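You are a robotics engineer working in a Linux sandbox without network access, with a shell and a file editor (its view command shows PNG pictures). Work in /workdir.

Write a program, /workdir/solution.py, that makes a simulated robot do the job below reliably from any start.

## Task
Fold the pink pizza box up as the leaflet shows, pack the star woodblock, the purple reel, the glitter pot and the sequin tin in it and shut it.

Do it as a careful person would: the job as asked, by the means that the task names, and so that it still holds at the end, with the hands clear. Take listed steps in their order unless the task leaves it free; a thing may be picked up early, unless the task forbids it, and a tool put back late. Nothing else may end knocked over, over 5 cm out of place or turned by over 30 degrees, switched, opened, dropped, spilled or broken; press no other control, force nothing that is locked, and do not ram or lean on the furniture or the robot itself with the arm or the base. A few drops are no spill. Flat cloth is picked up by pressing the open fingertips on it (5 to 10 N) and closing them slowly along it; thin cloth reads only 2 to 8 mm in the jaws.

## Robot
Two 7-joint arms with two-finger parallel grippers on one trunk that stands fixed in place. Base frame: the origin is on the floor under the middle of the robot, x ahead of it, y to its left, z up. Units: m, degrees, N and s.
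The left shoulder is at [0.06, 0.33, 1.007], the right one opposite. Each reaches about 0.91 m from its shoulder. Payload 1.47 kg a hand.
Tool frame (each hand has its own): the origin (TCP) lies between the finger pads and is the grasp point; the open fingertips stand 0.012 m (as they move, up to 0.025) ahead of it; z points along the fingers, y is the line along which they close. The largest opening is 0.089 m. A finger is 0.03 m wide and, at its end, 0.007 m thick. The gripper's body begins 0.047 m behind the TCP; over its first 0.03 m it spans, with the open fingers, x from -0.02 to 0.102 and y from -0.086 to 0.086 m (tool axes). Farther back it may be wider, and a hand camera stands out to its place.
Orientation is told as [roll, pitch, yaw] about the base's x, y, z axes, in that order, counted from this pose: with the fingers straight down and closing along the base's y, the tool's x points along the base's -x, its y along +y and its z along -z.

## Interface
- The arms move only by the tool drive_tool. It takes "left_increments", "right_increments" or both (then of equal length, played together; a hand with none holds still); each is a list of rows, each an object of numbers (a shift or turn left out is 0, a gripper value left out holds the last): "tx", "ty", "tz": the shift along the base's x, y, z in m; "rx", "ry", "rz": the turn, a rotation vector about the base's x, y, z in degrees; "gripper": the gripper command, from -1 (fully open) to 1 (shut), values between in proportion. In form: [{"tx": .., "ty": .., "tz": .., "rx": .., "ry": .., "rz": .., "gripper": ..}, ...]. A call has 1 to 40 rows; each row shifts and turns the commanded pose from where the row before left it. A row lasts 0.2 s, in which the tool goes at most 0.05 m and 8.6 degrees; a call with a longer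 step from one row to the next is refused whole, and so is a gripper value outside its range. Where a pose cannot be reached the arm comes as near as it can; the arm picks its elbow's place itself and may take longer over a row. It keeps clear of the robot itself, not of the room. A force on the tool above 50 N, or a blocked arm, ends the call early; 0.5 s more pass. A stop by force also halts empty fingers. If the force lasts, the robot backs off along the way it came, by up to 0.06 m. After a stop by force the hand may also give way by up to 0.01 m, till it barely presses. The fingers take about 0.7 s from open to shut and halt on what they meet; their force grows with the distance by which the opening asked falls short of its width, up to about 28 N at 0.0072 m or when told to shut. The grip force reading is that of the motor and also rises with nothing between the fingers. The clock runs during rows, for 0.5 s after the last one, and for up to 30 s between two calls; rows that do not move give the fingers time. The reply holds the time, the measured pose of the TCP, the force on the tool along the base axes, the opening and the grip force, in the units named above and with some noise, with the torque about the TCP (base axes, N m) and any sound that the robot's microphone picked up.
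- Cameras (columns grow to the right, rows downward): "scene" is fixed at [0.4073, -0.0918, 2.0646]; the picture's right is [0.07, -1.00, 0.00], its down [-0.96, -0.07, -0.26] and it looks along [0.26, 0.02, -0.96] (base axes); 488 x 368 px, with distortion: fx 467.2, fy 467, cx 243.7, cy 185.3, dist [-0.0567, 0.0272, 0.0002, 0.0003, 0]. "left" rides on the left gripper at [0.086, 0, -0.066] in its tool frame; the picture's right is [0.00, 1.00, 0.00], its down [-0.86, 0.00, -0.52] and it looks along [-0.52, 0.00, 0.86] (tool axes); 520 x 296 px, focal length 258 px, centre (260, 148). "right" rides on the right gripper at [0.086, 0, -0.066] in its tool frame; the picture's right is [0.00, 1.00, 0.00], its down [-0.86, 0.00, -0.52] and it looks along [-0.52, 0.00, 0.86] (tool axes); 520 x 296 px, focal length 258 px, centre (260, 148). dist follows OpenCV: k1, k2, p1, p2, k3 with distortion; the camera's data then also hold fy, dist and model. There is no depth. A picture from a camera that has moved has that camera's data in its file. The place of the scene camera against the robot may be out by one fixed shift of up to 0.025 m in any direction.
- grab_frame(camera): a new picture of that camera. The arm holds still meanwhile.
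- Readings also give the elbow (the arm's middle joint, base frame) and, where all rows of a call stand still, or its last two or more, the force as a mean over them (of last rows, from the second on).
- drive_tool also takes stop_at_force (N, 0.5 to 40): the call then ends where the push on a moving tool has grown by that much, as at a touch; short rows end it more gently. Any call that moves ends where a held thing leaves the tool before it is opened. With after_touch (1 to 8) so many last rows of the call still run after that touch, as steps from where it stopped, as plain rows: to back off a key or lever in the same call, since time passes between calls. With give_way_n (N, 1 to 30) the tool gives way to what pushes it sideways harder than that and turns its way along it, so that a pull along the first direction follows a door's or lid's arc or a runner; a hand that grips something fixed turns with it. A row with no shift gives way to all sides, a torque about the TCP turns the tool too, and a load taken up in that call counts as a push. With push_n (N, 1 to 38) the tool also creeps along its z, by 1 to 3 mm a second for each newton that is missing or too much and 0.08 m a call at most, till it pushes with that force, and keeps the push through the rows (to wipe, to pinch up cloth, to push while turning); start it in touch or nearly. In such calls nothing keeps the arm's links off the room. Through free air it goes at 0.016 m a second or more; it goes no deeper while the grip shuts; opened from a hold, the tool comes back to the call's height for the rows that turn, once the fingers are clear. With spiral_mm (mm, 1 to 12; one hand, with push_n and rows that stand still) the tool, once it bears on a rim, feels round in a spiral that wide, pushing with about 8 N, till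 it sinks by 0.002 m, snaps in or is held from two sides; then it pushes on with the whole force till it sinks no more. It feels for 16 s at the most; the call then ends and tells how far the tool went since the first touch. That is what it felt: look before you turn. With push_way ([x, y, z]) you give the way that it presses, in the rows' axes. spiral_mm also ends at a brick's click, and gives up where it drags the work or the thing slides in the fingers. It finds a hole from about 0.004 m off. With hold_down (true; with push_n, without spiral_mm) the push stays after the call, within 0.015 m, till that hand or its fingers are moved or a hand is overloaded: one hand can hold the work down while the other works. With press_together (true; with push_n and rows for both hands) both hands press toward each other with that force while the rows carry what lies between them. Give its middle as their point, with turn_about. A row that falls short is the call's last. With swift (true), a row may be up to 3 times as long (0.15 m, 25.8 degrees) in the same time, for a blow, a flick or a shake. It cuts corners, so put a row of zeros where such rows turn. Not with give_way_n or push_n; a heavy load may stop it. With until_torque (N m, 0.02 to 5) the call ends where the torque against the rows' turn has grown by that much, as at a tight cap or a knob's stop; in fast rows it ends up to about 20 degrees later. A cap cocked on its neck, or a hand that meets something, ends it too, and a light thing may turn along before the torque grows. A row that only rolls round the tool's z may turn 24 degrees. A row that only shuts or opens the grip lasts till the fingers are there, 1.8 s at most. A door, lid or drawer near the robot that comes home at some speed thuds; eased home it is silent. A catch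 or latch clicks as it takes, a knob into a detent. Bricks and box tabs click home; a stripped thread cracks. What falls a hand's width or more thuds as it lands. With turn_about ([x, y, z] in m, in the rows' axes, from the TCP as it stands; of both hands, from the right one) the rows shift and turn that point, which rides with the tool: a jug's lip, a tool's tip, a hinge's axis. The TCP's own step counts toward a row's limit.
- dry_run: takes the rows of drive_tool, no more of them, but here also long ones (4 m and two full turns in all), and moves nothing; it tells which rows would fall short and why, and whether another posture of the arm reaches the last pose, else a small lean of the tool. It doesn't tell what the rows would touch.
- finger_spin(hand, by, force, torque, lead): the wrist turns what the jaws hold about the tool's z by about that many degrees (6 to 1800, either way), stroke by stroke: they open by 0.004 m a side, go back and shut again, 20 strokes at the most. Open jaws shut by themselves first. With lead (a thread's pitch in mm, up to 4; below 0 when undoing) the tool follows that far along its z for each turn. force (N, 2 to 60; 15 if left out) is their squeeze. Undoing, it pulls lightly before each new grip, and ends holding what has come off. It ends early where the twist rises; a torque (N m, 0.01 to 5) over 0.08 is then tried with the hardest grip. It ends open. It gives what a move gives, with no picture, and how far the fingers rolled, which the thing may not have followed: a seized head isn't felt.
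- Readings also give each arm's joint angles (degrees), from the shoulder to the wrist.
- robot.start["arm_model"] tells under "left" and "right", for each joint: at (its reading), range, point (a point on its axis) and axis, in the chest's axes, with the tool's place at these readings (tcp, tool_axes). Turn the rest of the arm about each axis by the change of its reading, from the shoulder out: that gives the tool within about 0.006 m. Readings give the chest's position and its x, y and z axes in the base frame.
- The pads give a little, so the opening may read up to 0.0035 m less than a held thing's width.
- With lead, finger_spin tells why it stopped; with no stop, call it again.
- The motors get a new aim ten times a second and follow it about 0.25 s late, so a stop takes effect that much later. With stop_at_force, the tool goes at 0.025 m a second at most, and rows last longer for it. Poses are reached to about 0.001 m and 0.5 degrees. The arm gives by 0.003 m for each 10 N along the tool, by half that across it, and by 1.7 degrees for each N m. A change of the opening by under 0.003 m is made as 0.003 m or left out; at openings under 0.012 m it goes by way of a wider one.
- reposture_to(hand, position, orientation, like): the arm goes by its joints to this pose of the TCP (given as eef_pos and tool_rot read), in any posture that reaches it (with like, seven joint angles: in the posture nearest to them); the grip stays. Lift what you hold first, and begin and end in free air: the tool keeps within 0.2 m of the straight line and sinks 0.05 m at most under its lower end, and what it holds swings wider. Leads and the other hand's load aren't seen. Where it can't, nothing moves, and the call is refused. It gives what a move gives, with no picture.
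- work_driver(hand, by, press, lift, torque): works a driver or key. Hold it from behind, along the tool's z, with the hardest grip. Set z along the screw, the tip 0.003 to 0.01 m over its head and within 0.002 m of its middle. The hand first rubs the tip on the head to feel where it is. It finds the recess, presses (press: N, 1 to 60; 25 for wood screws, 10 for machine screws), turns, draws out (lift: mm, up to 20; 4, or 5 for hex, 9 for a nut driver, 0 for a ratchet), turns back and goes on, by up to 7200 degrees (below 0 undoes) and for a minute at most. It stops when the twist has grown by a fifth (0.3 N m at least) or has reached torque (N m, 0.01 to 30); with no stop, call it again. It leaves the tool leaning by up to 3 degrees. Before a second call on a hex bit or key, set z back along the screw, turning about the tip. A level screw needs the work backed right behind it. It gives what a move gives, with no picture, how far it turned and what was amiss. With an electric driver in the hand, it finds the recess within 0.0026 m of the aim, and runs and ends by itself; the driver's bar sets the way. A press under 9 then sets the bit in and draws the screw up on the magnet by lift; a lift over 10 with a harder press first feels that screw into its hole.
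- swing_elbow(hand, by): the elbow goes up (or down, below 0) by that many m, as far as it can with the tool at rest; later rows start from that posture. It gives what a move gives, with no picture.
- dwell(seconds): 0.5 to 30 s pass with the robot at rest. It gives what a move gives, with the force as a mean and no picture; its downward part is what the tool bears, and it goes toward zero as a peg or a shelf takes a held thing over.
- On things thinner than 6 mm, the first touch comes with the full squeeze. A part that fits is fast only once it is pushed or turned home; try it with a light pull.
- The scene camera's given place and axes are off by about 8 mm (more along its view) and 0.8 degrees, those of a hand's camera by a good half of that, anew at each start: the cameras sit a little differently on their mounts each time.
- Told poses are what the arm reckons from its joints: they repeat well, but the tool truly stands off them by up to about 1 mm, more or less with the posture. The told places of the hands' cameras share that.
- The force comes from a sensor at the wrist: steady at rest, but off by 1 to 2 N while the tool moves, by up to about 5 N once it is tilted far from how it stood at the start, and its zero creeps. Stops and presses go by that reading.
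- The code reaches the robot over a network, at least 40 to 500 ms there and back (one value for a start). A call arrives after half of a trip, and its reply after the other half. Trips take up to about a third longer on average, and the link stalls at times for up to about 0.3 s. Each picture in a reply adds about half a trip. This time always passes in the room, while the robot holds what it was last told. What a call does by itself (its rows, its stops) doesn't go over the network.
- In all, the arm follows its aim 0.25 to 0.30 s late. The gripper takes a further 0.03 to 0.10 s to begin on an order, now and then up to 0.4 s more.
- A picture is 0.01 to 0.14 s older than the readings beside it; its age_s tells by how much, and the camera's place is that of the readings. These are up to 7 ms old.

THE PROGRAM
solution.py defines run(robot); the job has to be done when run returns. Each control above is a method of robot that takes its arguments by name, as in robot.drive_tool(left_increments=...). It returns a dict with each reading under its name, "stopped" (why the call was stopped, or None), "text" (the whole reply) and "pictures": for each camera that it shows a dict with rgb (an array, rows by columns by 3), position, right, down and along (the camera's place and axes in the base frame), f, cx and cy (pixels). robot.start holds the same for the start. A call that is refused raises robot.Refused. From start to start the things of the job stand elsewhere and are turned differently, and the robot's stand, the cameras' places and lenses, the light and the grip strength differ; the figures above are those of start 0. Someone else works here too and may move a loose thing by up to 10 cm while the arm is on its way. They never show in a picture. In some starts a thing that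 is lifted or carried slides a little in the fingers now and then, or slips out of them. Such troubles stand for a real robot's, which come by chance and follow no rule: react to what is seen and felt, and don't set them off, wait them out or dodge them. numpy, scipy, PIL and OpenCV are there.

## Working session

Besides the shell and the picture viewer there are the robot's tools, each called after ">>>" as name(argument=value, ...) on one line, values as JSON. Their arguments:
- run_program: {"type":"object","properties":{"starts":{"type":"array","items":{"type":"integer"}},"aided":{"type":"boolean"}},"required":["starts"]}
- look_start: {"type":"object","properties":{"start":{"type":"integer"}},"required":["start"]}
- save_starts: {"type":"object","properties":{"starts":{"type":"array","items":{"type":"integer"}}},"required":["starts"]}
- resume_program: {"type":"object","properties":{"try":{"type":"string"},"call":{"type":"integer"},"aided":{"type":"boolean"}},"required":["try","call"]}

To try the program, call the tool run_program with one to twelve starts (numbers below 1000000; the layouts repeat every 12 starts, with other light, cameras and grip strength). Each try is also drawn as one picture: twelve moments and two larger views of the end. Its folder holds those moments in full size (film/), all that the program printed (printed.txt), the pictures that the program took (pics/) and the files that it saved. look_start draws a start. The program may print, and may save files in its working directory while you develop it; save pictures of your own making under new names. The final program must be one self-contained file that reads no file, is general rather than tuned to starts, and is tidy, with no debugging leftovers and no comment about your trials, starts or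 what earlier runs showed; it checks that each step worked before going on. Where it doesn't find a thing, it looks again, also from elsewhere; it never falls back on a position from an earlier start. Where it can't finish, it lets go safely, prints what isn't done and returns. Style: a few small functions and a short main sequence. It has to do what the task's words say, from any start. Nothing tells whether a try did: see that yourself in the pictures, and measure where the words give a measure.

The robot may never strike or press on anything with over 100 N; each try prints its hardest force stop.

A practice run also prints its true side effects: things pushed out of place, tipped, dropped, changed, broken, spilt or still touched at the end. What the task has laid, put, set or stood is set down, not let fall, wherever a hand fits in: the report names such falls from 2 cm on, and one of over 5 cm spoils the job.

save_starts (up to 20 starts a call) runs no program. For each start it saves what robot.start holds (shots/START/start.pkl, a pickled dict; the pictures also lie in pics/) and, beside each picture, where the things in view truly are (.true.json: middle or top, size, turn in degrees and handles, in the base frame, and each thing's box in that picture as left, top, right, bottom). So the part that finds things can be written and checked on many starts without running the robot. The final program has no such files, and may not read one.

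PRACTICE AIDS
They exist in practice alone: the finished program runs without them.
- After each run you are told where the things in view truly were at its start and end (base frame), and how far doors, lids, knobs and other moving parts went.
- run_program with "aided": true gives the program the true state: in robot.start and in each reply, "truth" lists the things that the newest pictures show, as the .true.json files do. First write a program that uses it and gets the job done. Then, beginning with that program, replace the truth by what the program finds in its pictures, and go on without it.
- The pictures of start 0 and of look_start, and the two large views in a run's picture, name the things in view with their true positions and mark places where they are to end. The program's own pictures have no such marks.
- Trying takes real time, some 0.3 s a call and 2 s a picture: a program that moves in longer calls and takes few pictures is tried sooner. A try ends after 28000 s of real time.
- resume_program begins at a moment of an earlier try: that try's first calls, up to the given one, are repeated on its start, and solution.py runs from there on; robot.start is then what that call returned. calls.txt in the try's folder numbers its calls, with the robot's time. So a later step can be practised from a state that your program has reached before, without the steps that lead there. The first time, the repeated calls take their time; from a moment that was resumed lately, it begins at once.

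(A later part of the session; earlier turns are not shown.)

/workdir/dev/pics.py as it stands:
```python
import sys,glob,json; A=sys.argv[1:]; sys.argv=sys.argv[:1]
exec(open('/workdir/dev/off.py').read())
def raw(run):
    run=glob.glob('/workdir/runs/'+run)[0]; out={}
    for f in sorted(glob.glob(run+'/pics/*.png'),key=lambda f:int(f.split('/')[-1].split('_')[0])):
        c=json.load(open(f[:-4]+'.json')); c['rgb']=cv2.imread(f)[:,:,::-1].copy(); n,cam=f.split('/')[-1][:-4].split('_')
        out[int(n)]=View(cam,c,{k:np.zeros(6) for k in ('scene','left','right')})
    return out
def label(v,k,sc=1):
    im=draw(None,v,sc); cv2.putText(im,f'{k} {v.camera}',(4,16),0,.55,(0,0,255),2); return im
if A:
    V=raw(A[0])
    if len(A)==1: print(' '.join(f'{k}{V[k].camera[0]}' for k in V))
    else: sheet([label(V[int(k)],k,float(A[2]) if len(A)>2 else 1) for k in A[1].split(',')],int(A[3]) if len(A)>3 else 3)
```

>>> run_program(starts=[26,27,113,142])

```text
start 26: the program ran to its end; ended at 1178 s after 658 calls; force stops 0; side effects: none; picture: runs/061_start26/film.png
truly, at the start (base frame, m): pink pizza box middle [0.643, -0.013, 0.741], turned 165.0 degrees; star woodblock middle [0.639, 0.229, 0.752], turned 118.0 degrees; pink pizza box inside top [0.643, -0.014, 0.743], turned 165.0 degrees; purple reel middle [0.882, 0.126, 0.75], turned 174.0 degrees; glitter pot middle [0.77, -0.177, 0.752], turned 107.0 degrees; sequin tin middle [0.763, -0.376, 0.75], turned -67.0 degrees; pink pizza box right lid wing middle [0.5, -0.19, 0.741], turned to 0.0 degrees (shut 90.0, open 0.0); pink pizza box right back ear middle [0.519, -0.088, 0.741], turned to 0.0 degrees (shut 90.0, open 0.0); pink pizza box lid middle [0.589, -0.212,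 0.741], turned to 0.0 degrees (shut 90.0, open 0.0); pink pizza box lid flap middle [0.564, -0.304, 0.741], turned to 0.0 degrees (shut 90.0, open 0.0); pink pizza box right front ear middle [0.575, 0.117, 0.741], turned to 0.0 degrees (shut 90.0, open 0.0); pink pizza box right side middle [0.546, 0.014, 0.741], turned to 0.0 degrees (shut 90.0, open 0.0); pink pizza box back wall middle [0.616, -0.115, 0.741], turned to -0.0 degrees (shut 90.0, open 0.0); pink pizza box left lid wing middle [0.677, -0.238, 0.741], turned to 0.0 degrees (shut 90.0, open 0.0); pink pizza box front wall middle [0.671, 0.089, 0.741], turned to -0.0 degrees (shut 90.0, open 0.0); pink pizza box wall top middle [0.677, 0.111, 0.741], turned to 0.0 degrees (shut 90.0, open 0.0)
truly, at the end (base frame, m): purple reel middle [0.572, -0.048, 0.753], turned -173.0 degrees; pink pizza box wall top middle [0.539, -0.16, 0.78], turned to 82.4 degrees (shut 90.0, open 0.0); pink pizza box inner wall middle [0.539, -0.157, 0.762], turned to 96.9 degrees (shut 90.0, open 0.0); pink pizza box left side middle [0.46, -0.075, 0.761], turned to 88.9 degrees (shut 90.0, open 0.0)
truly, parts that move: pink pizza box right lid wing turns from 90 (shut) to 0 (open) degrees: 0 at the start, -0.2 to 165.8 on the way, 87.4 at the end; pink pizza box right back ear turns from 90 (shut) to 0 (open) degrees: 0 at the start, -53.4 to 172 on the way, 89.4 at the end; pink pizza box lid turns from 90 (shut) to 0 (open) degrees: 0 at the start, -0.6 to 93.1 on the way, 93.1 at the end; pink pizza box lid flap turns from 90 (shut) to 0 (open) degrees: 0 at the start, 0 to 108.2 on the way, 85.5 at the end; pink pizza box right front ear turns from 90 (shut) to 0 (open) degrees: 0 at the start, -53.5 to 167.7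 on the way, 89.5 at the end; pink pizza box right side turns from 90 (shut) to 0 (open) degrees: 0 at the start, 0 to 152.6 on the way, 91 at the end; pink pizza box back wall turns from 90 (shut) to 0 (open) degrees: -0 at the start, -0 to 90.7 on the way, 86.6 at the end; pink pizza box left lid wing turns from 90 (shut) to 0 (open) degrees: 0 at the start, -0.1 to 172 on the way, 94.1 at the end
locking the front wall: the inner wall did not come against the front wall
The box is folded, packed and shut.

start 27: the program ran to its end; ended at 1081 s after 543 calls; force stops 0; side effects: none; picture: runs/061_start27/film.png
truly, at the start (base frame, m): pink pizza box middle [0.607, -0.03, 0.741], turned -172.0 degrees; star woodblock middle [0.625, 0.287, 0.752], turned 32.0 degrees; pink pizza box inside top [0.607, -0.032, 0.743], turned -172.0 degrees; purple reel middle [0.716, 0.243, 0.75], turned -120.0 degrees; glitter pot middle [0.527, 0.218, 0.752], turned -147.0 degrees; sequin tin middle [0.8, -0.225, 0.75], turned -98.0 degrees; pink pizza box right back ear middle [0.521, -0.147, 0.741], turned to 0.0 degrees (shut 90.0, open 0.0); pink pizza box right side middle [0.507, -0.043, 0.741], turned to 0.0 degrees (shut 90.0, open 0.0); pink pizza box right lid wing middle [0.544, -0.249, 0.741], turned to 0.0 degrees (shut 90.0, open 0.0); pink pizza box back wall middle [0.621, -0.135, 0.741], turned to -0.0 degrees (shut 90.0, open 0.0); pink pizza box right front ear middle [0.493, 0.062, 0.741], turned to 0.0 degrees (shut 90.0, open 0.0); pink pizza box lid middle [0.634, -0.234, 0.741], turned to 0.0 degrees (shut 90.0, open 0.0); pink pizza box front wall middle [0.593, 0.075, 0.741], turned to -0.0 degrees (shut 90.0, open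 0.0); pink pizza box wall top middle [0.59, 0.097, 0.741], turned to 0.0 degrees (shut 90.0, open 0.0); pink pizza box inner wall middle [0.587, 0.119, 0.741], turned to 0.0 degrees (shut 90.0, open 0.0); pink pizza box left back ear middle [0.72, -0.121, 0.741], turned to 0.0 degrees (shut 90.0, open 0.0)
truly, at the end (base frame, m): pink pizza box inside top [0.543, -0.077, 0.743], turned -2.0 degrees; glitter pot middle [0.511, -0.112, 0.755], turned -137.0 degrees; pink pizza box wall top middle [0.54, -0.163, 0.78], turned to 81.2 degrees (shut 90.0, open 0.0); pink pizza box front wall middle [0.54, -0.166, 0.761], turned to 89.3 degrees (shut 90.0, open 0.0); pink pizza box inner wall middle [0.54, -0.159, 0.762], turned to 97.8 degrees (shut 90.0, open 0.0); pink pizza box lid flap middle [0.54, -0.154, 0.766], turned to 85.8 degrees (shut 90.0, open 0.0); pink pizza box left side middle [0.461, -0.076, 0.761], turned to 88.9 degrees (shut 90.0, open 0.0)
truly, parts that move: pink pizza box right back ear turns from 90 (shut) to 0 (open) degrees: 0 at the start, -27.9 to 172 on the way, 89.4 at the end; pink pizza box right side turns from 90 (shut) to 0 (open) degrees: 0 at the start, 0 to 146.2 on the way, 88.9 at the end; pink pizza box right lid wing turns from 90 (shut) to 0 (open) degrees: 0 at the start, -0.2 to 167.9 on the way, 90 at the end; pink pizza box back wall turns from 90 (shut) to 0 (open) degrees: -0 at the start, -0 to 90.7 on the way, 86.6 at the end; pink pizza box right front ear turns from 90 (shut) to 0 (open) degrees: 0 at the start, -27.9 to 164.8 on the way, 89.5 at the end; pink pizza box lid turns from 90 (shut) to 0 (open) degrees: 0 at the start, -0.7 to 93.1 on the way, 93.1 at the end; pink pizza box front wall turns from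 90 (shut) to 0 (open) degrees: -0 at the start, -0 to 90.9 on the way, 89.3 at the end; pink pizza box wall top turns from 90 (shut) to 0 (open) degrees: 0 at the start, 0 to 91.4 on the way, 81.2 at the end
packing the sequin tin: it slipped out of the fingers
The box is folded, packed and shut.

start 113: the program ran to its end; ended at 961 s after 480 calls; force stops 0; side effects: none; picture: runs/061_start113/film.png
truly, at the start (base frame, m): pink pizza box middle [0.649, -0.044, 0.741], turned 169.0 degrees; star woodblock middle [0.541, 0.157, 0.752], turned 64.0 degrees; pink pizza box inside top [0.649, -0.045, 0.743], turned 169.0 degrees; purple reel middle [0.678, 0.229, 0.75], turned 84.0 degrees; glitter pot middle [0.571, 0.236, 0.752], turned 162.0 degrees; sequin tin middle [0.823, -0.414, 0.75], turned 61.0 degrees; pink pizza box right back ear middle [0.53, -0.127, 0.741], turned to 0.0 degrees (shut 90.0, open 0.0); pink pizza box right lid wing middle [0.518, -0.23, 0.741], turned to 0.0 degrees (shut 90.0, open 0.0); pink pizza box right side middle [0.55, -0.024, 0.741], turned to 0.0 degrees (shut 90.0, open 0.0); pink pizza box right front ear middle [0.572, 0.081, 0.741], turned to 0.0 degrees (shut 90.0, open 0.0); pink pizza box back wall middle [0.628, -0.147, 0.741], turned to -0.0 degrees (shut 90.0, open 0.0); pink pizza box lid middle [0.608, -0.246, 0.741], turned to 0.0 degrees (shut 90.0, open 0.0); pink pizza box lid flap middle [0.589, -0.34, 0.741], turned to 0.0 degrees (shut 90.0, open 0.0); pink pizza box inner wall middle [0.679, 0.103, 0.741], turned to 0.0 degrees (shut 90.0, open 0.0); pink pizza box wall top middle [0.674, 0.082, 0.741], turned to 0.0 degrees (shut 90.0, open 0.0); pink pizza box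 front wall middle [0.67, 0.06, 0.741], turned to -0.0 degrees (shut 90.0, open 0.0)
truly, at the end (base frame, m): pink pizza box middle [0.28, -0.39, 0.058], turned -87.0 degrees; star woodblock middle [0.578, -0.118, 0.752], turned 179.0 degrees; pink pizza box inside top [0.278, -0.39, 0.057], turned -87.0 degrees; purple reel middle [0.655, 0.317, 0.75], turned 93.0 degrees; glitter pot middle [0.573, 0.353, 0.752], turned 174.0 degrees; sequin tin middle [0.823, -0.414, 0.75], turned 61.0 degrees
truly, parts that move: pink pizza box right back ear turns from 90 (shut) to 0 (open) degrees: 0 at the start, -37 to 172 on the way, 90.9 at the end; pink pizza box right lid wing turns from 90 (shut) to 0 (open) degrees: 0 at the start, 0 to 163.2 on the way, 88.2 at the end; pink pizza box right side turns from 90 (shut) to 0 (open) degrees: 0 at the start, 0 to 148.2 on the way, 89.4 at the end; pink pizza box right front ear turns from 90 (shut) to 0 (open) degrees: 0 at the start, -37 to 162.9 on the way, 89.5 at the end; pink pizza box back wall turns from 90 (shut) to 0 (open) degrees: -0 at the start, -0 to 83.2 on the way, 27.3 at the end; pink pizza box lid turns from 90 (shut) to 0 (open) degrees: 0 at the start, -1.1 to 1.6 on the way, -1.1 at the end; pink pizza box lid flap turns from 90 (shut) to 0 (open) degrees: 0 at the start, 0 to 111.2 on the way, 58.9 at the end; pink pizza box inner wall turns from 90 (shut) to 0 (open) degrees: 0 at the start, 0 to 109.4 on the way, 93.8 at the end
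packing the star woodblock: the star woodblock is not between the fingers
packing the purple reel: the box is not to be seen
packing the purple reel: the box is not to be seen
packing the purple reel: the box is not to be seen
packing the purple reel: the box is not to be seen
packing the purple reel: the box is not to be seen
packing the purple reel: the box is not to be seen
Not done: packing the purple reel, and what comes after it.

start 142: the program ran to its end; ended at 1164 s after 530 calls; force stops 0; side effects: none; picture: runs/061_start142/film.png
truly, at the start (base frame, m): pink pizza box middle [0.655, 0.031, 0.741], turned 169.0 degrees; star woodblock middle [0.769, 0.324, 0.752], turned -120.0 degrees; pink pizza box inside top [0.655, 0.029, 0.743], turned 169.0 degrees; purple reel middle [0.611, 0.269, 0.75], turned 140.0 degrees; glitter pot middle [0.691, 0.261, 0.752], turned -27.0 degrees; sequin tin middle [0.825, -0.307, 0.75], turned -12.0 degrees; pink pizza box right lid wing middle [0.526, -0.157, 0.741], turned to 0.0 degrees (shut 90.0, open 0.0); pink pizza box right back ear middle [0.537, -0.053, 0.741], turned to 0.0 degrees (shut 90.0, open 0.0); pink pizza box lid middle [0.616, -0.172, 0.741], turned to 0.0 degrees (shut 90.0, open 0.0); pink pizza box right front ear middle [0.577, 0.155, 0.741], turned to 0.0 degrees (shut 90.0, open 0.0); pink pizza box back wall middle [0.635, -0.073, 0.741], turned to -0.0 degrees (shut 90.0, open 0.0); pink pizza box lid flap middle [0.598, -0.266, 0.741], turned to 0.0 degrees (shut 90.0, open 0.0); pink pizza box right side middle [0.556, 0.05, 0.741], turned to 0.0 degrees (shut 90.0, open 0.0); pink pizza box inner wall middle [0.683, 0.179, 0.741], turned to 0.0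 degrees (shut 90.0, open 0.0); pink pizza box left lid wing middle [0.706, -0.191, 0.741], turned to 0.0 degrees (shut 90.0, open 0.0); pink pizza box wall top middle [0.679, 0.157, 0.741], turned to 0.0 degrees (shut 90.0, open 0.0)
truly, at the end (base frame, m): pink pizza box middle [0.553, -0.08, 0.741], turned -1.0 degrees; glitter pot middle [0.52, -0.116, 0.755], turned -22.0 degrees; pink pizza box wall top middle [0.552, -0.163, 0.78], turned to 83.2 degrees (shut 90.0, open 0.0); pink pizza box inner wall middle [0.552, -0.159, 0.762], turned to 95.7 degrees (shut 90.0, open 0.0); pink pizza box left side middle [0.471, -0.079, 0.761], turned to 88.8 degrees (shut 90.0, open 0.0)
truly, parts that move: pink pizza box right lid wing turns from 90 (shut) to 0 (open) degrees: 0 at the start, 0 to 158.3 on the way, 87.8 at the end; pink pizza box right back ear turns from 90 (shut) to 0 (open) degrees: 0 at the start, -24.5 to 172 on the way, 89.4 at the end; pink pizza box lid turns from 90 (shut) to 0 (open) degrees: 0 at the start, -0.7 to 91.5 on the way, 91.5 at the end; pink pizza box right front ear turns from 90 (shut) to 0 (open) degrees: 0 at the start, -24.6 to 162.8 on the way, 89.5 at the end; pink pizza box back wall turns from 90 (shut) to 0 (open) degrees: -0 at the start, -0 to 90.8 on the way, 88.3 at the end; pink pizza box lid flap turns from 90 (shut) to 0 (open) degrees: 0 at the start, -0.1 to 117.5 on the way, 88 at the end; pink pizza box right side turns from 90 (shut) to 0 (open) degrees: 0 at the start, 0 to 144.6 on the way, 88.8 at the end; pink pizza box inner wall turns from 90 (shut) to 0 (open) degrees: 0 at the start, 0 to 109.8 on the way, 95.7 at the end
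The box is folded, packed and shut.
```

```bash
cd /workdir; python3 dev/pics.py '061_start113'; tail -75 runs/061_start113/calls.txt | cut -c1-150 | head -50
```

```text
0r 4s 5s 8r 13r 18r 23r 27s 30l 34l 47s 50l 54l 67s 70l 74l 87s 98s 99s 102l 107l 111l 115l 121r 126r 131r 135r 139s 149r 168r 176s 180l 190s 200l 218l 234s 243s 252r 266r 278r 289r 311r 327s 336s 347l 357l 367l 379l 394l 406l 419l 426r 457s 461l 463s 467r 472l 475l 480s 481s 485r 490l 493l 508r 511s 512s 513s 514s 515s 516s 517s 518s 519s 520s 521s 522s 523s 524s 525s 526s 527s 528s
406 854.7 s reposture_to
407 858.5 s drive_tool
408 860.9 s drive_tool
409 863.3 s reposture_to
410 863.5 s grab_frame
411 867.0 s drive_tool
412 868.0 s drive_tool
413 868.9 s drive_tool
414 869.2 s grab_frame
415 872.1 s reposture_to
416 872.3 s grab_frame
417 875.9 s drive_tool
418 876.8 s drive_tool
419 877.8 s drive_tool
420 878.1 s grab_frame
421 881.2 s reposture_to
422 885.2 s drive_tool
423 886.4 s drive_tool
424 887.4 s drive_tool
425 887.6 s grab_frame
426 889.6 s drive_tool
427 891.0 s drive_tool
428 891.2 s grab_frame
429 893.0 s drive_tool
430 894.6 s drive_tool
431 897.1 s drive_tool
432 899.7 s reposture_to
433 899.9 s grab_frame
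434 900.5 s grab_frame
435 904.6 s drive_tool
436 906.4 s drive_tool
437 907.4 s drive_tool
438 907.6 s grab_frame
439 910.0 s reposture_to
440 913.8 s drive_tool
441 914.8 s drive_tool
442 915.8 s drive_tool
443 916.0 s grab_frame
444 918.8 s drive_tool
445 920.2 s drive_tool
446 920.4 s grab_frame
447 922.1 s drive_tool
448 923.5 s drive_tool
449 924.9 s drive_tool
450 931.1 s drive_tool
451 934.2 s drive_tool
452 935.4 s drive_tool
453 936.8 s drive_tool
454 939.4 s drive_tool
455 942.1 s reposture_to
```

View /workdir/runs/061_start113/film.png

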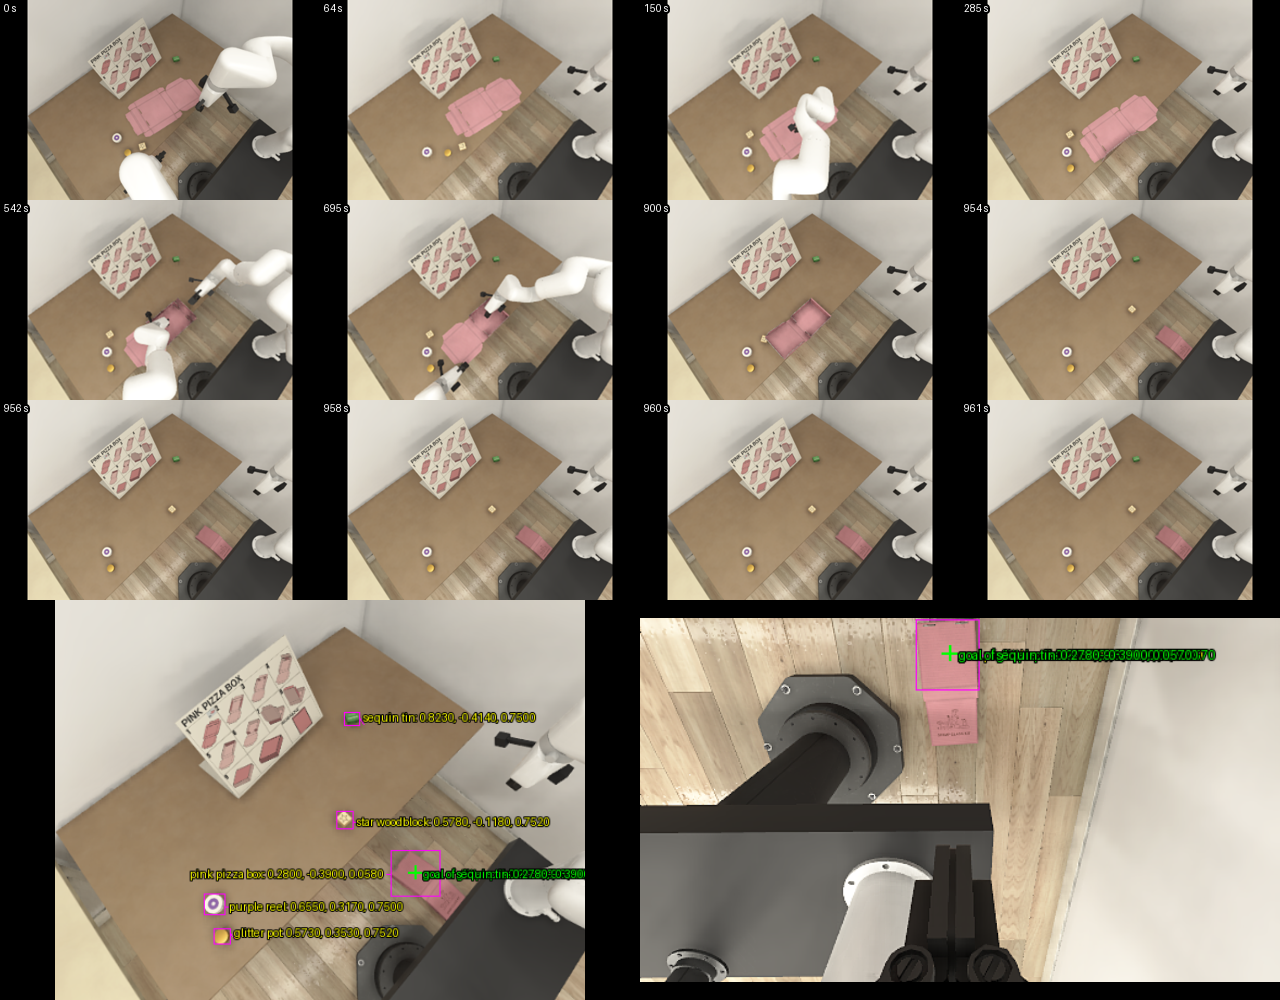

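```bash
cd /workdir; python3 dev/pics.py '061_start113' 457,461,463,467,472,475,480,485,490,493,508,511 1 3
```

```text
(no output)
```

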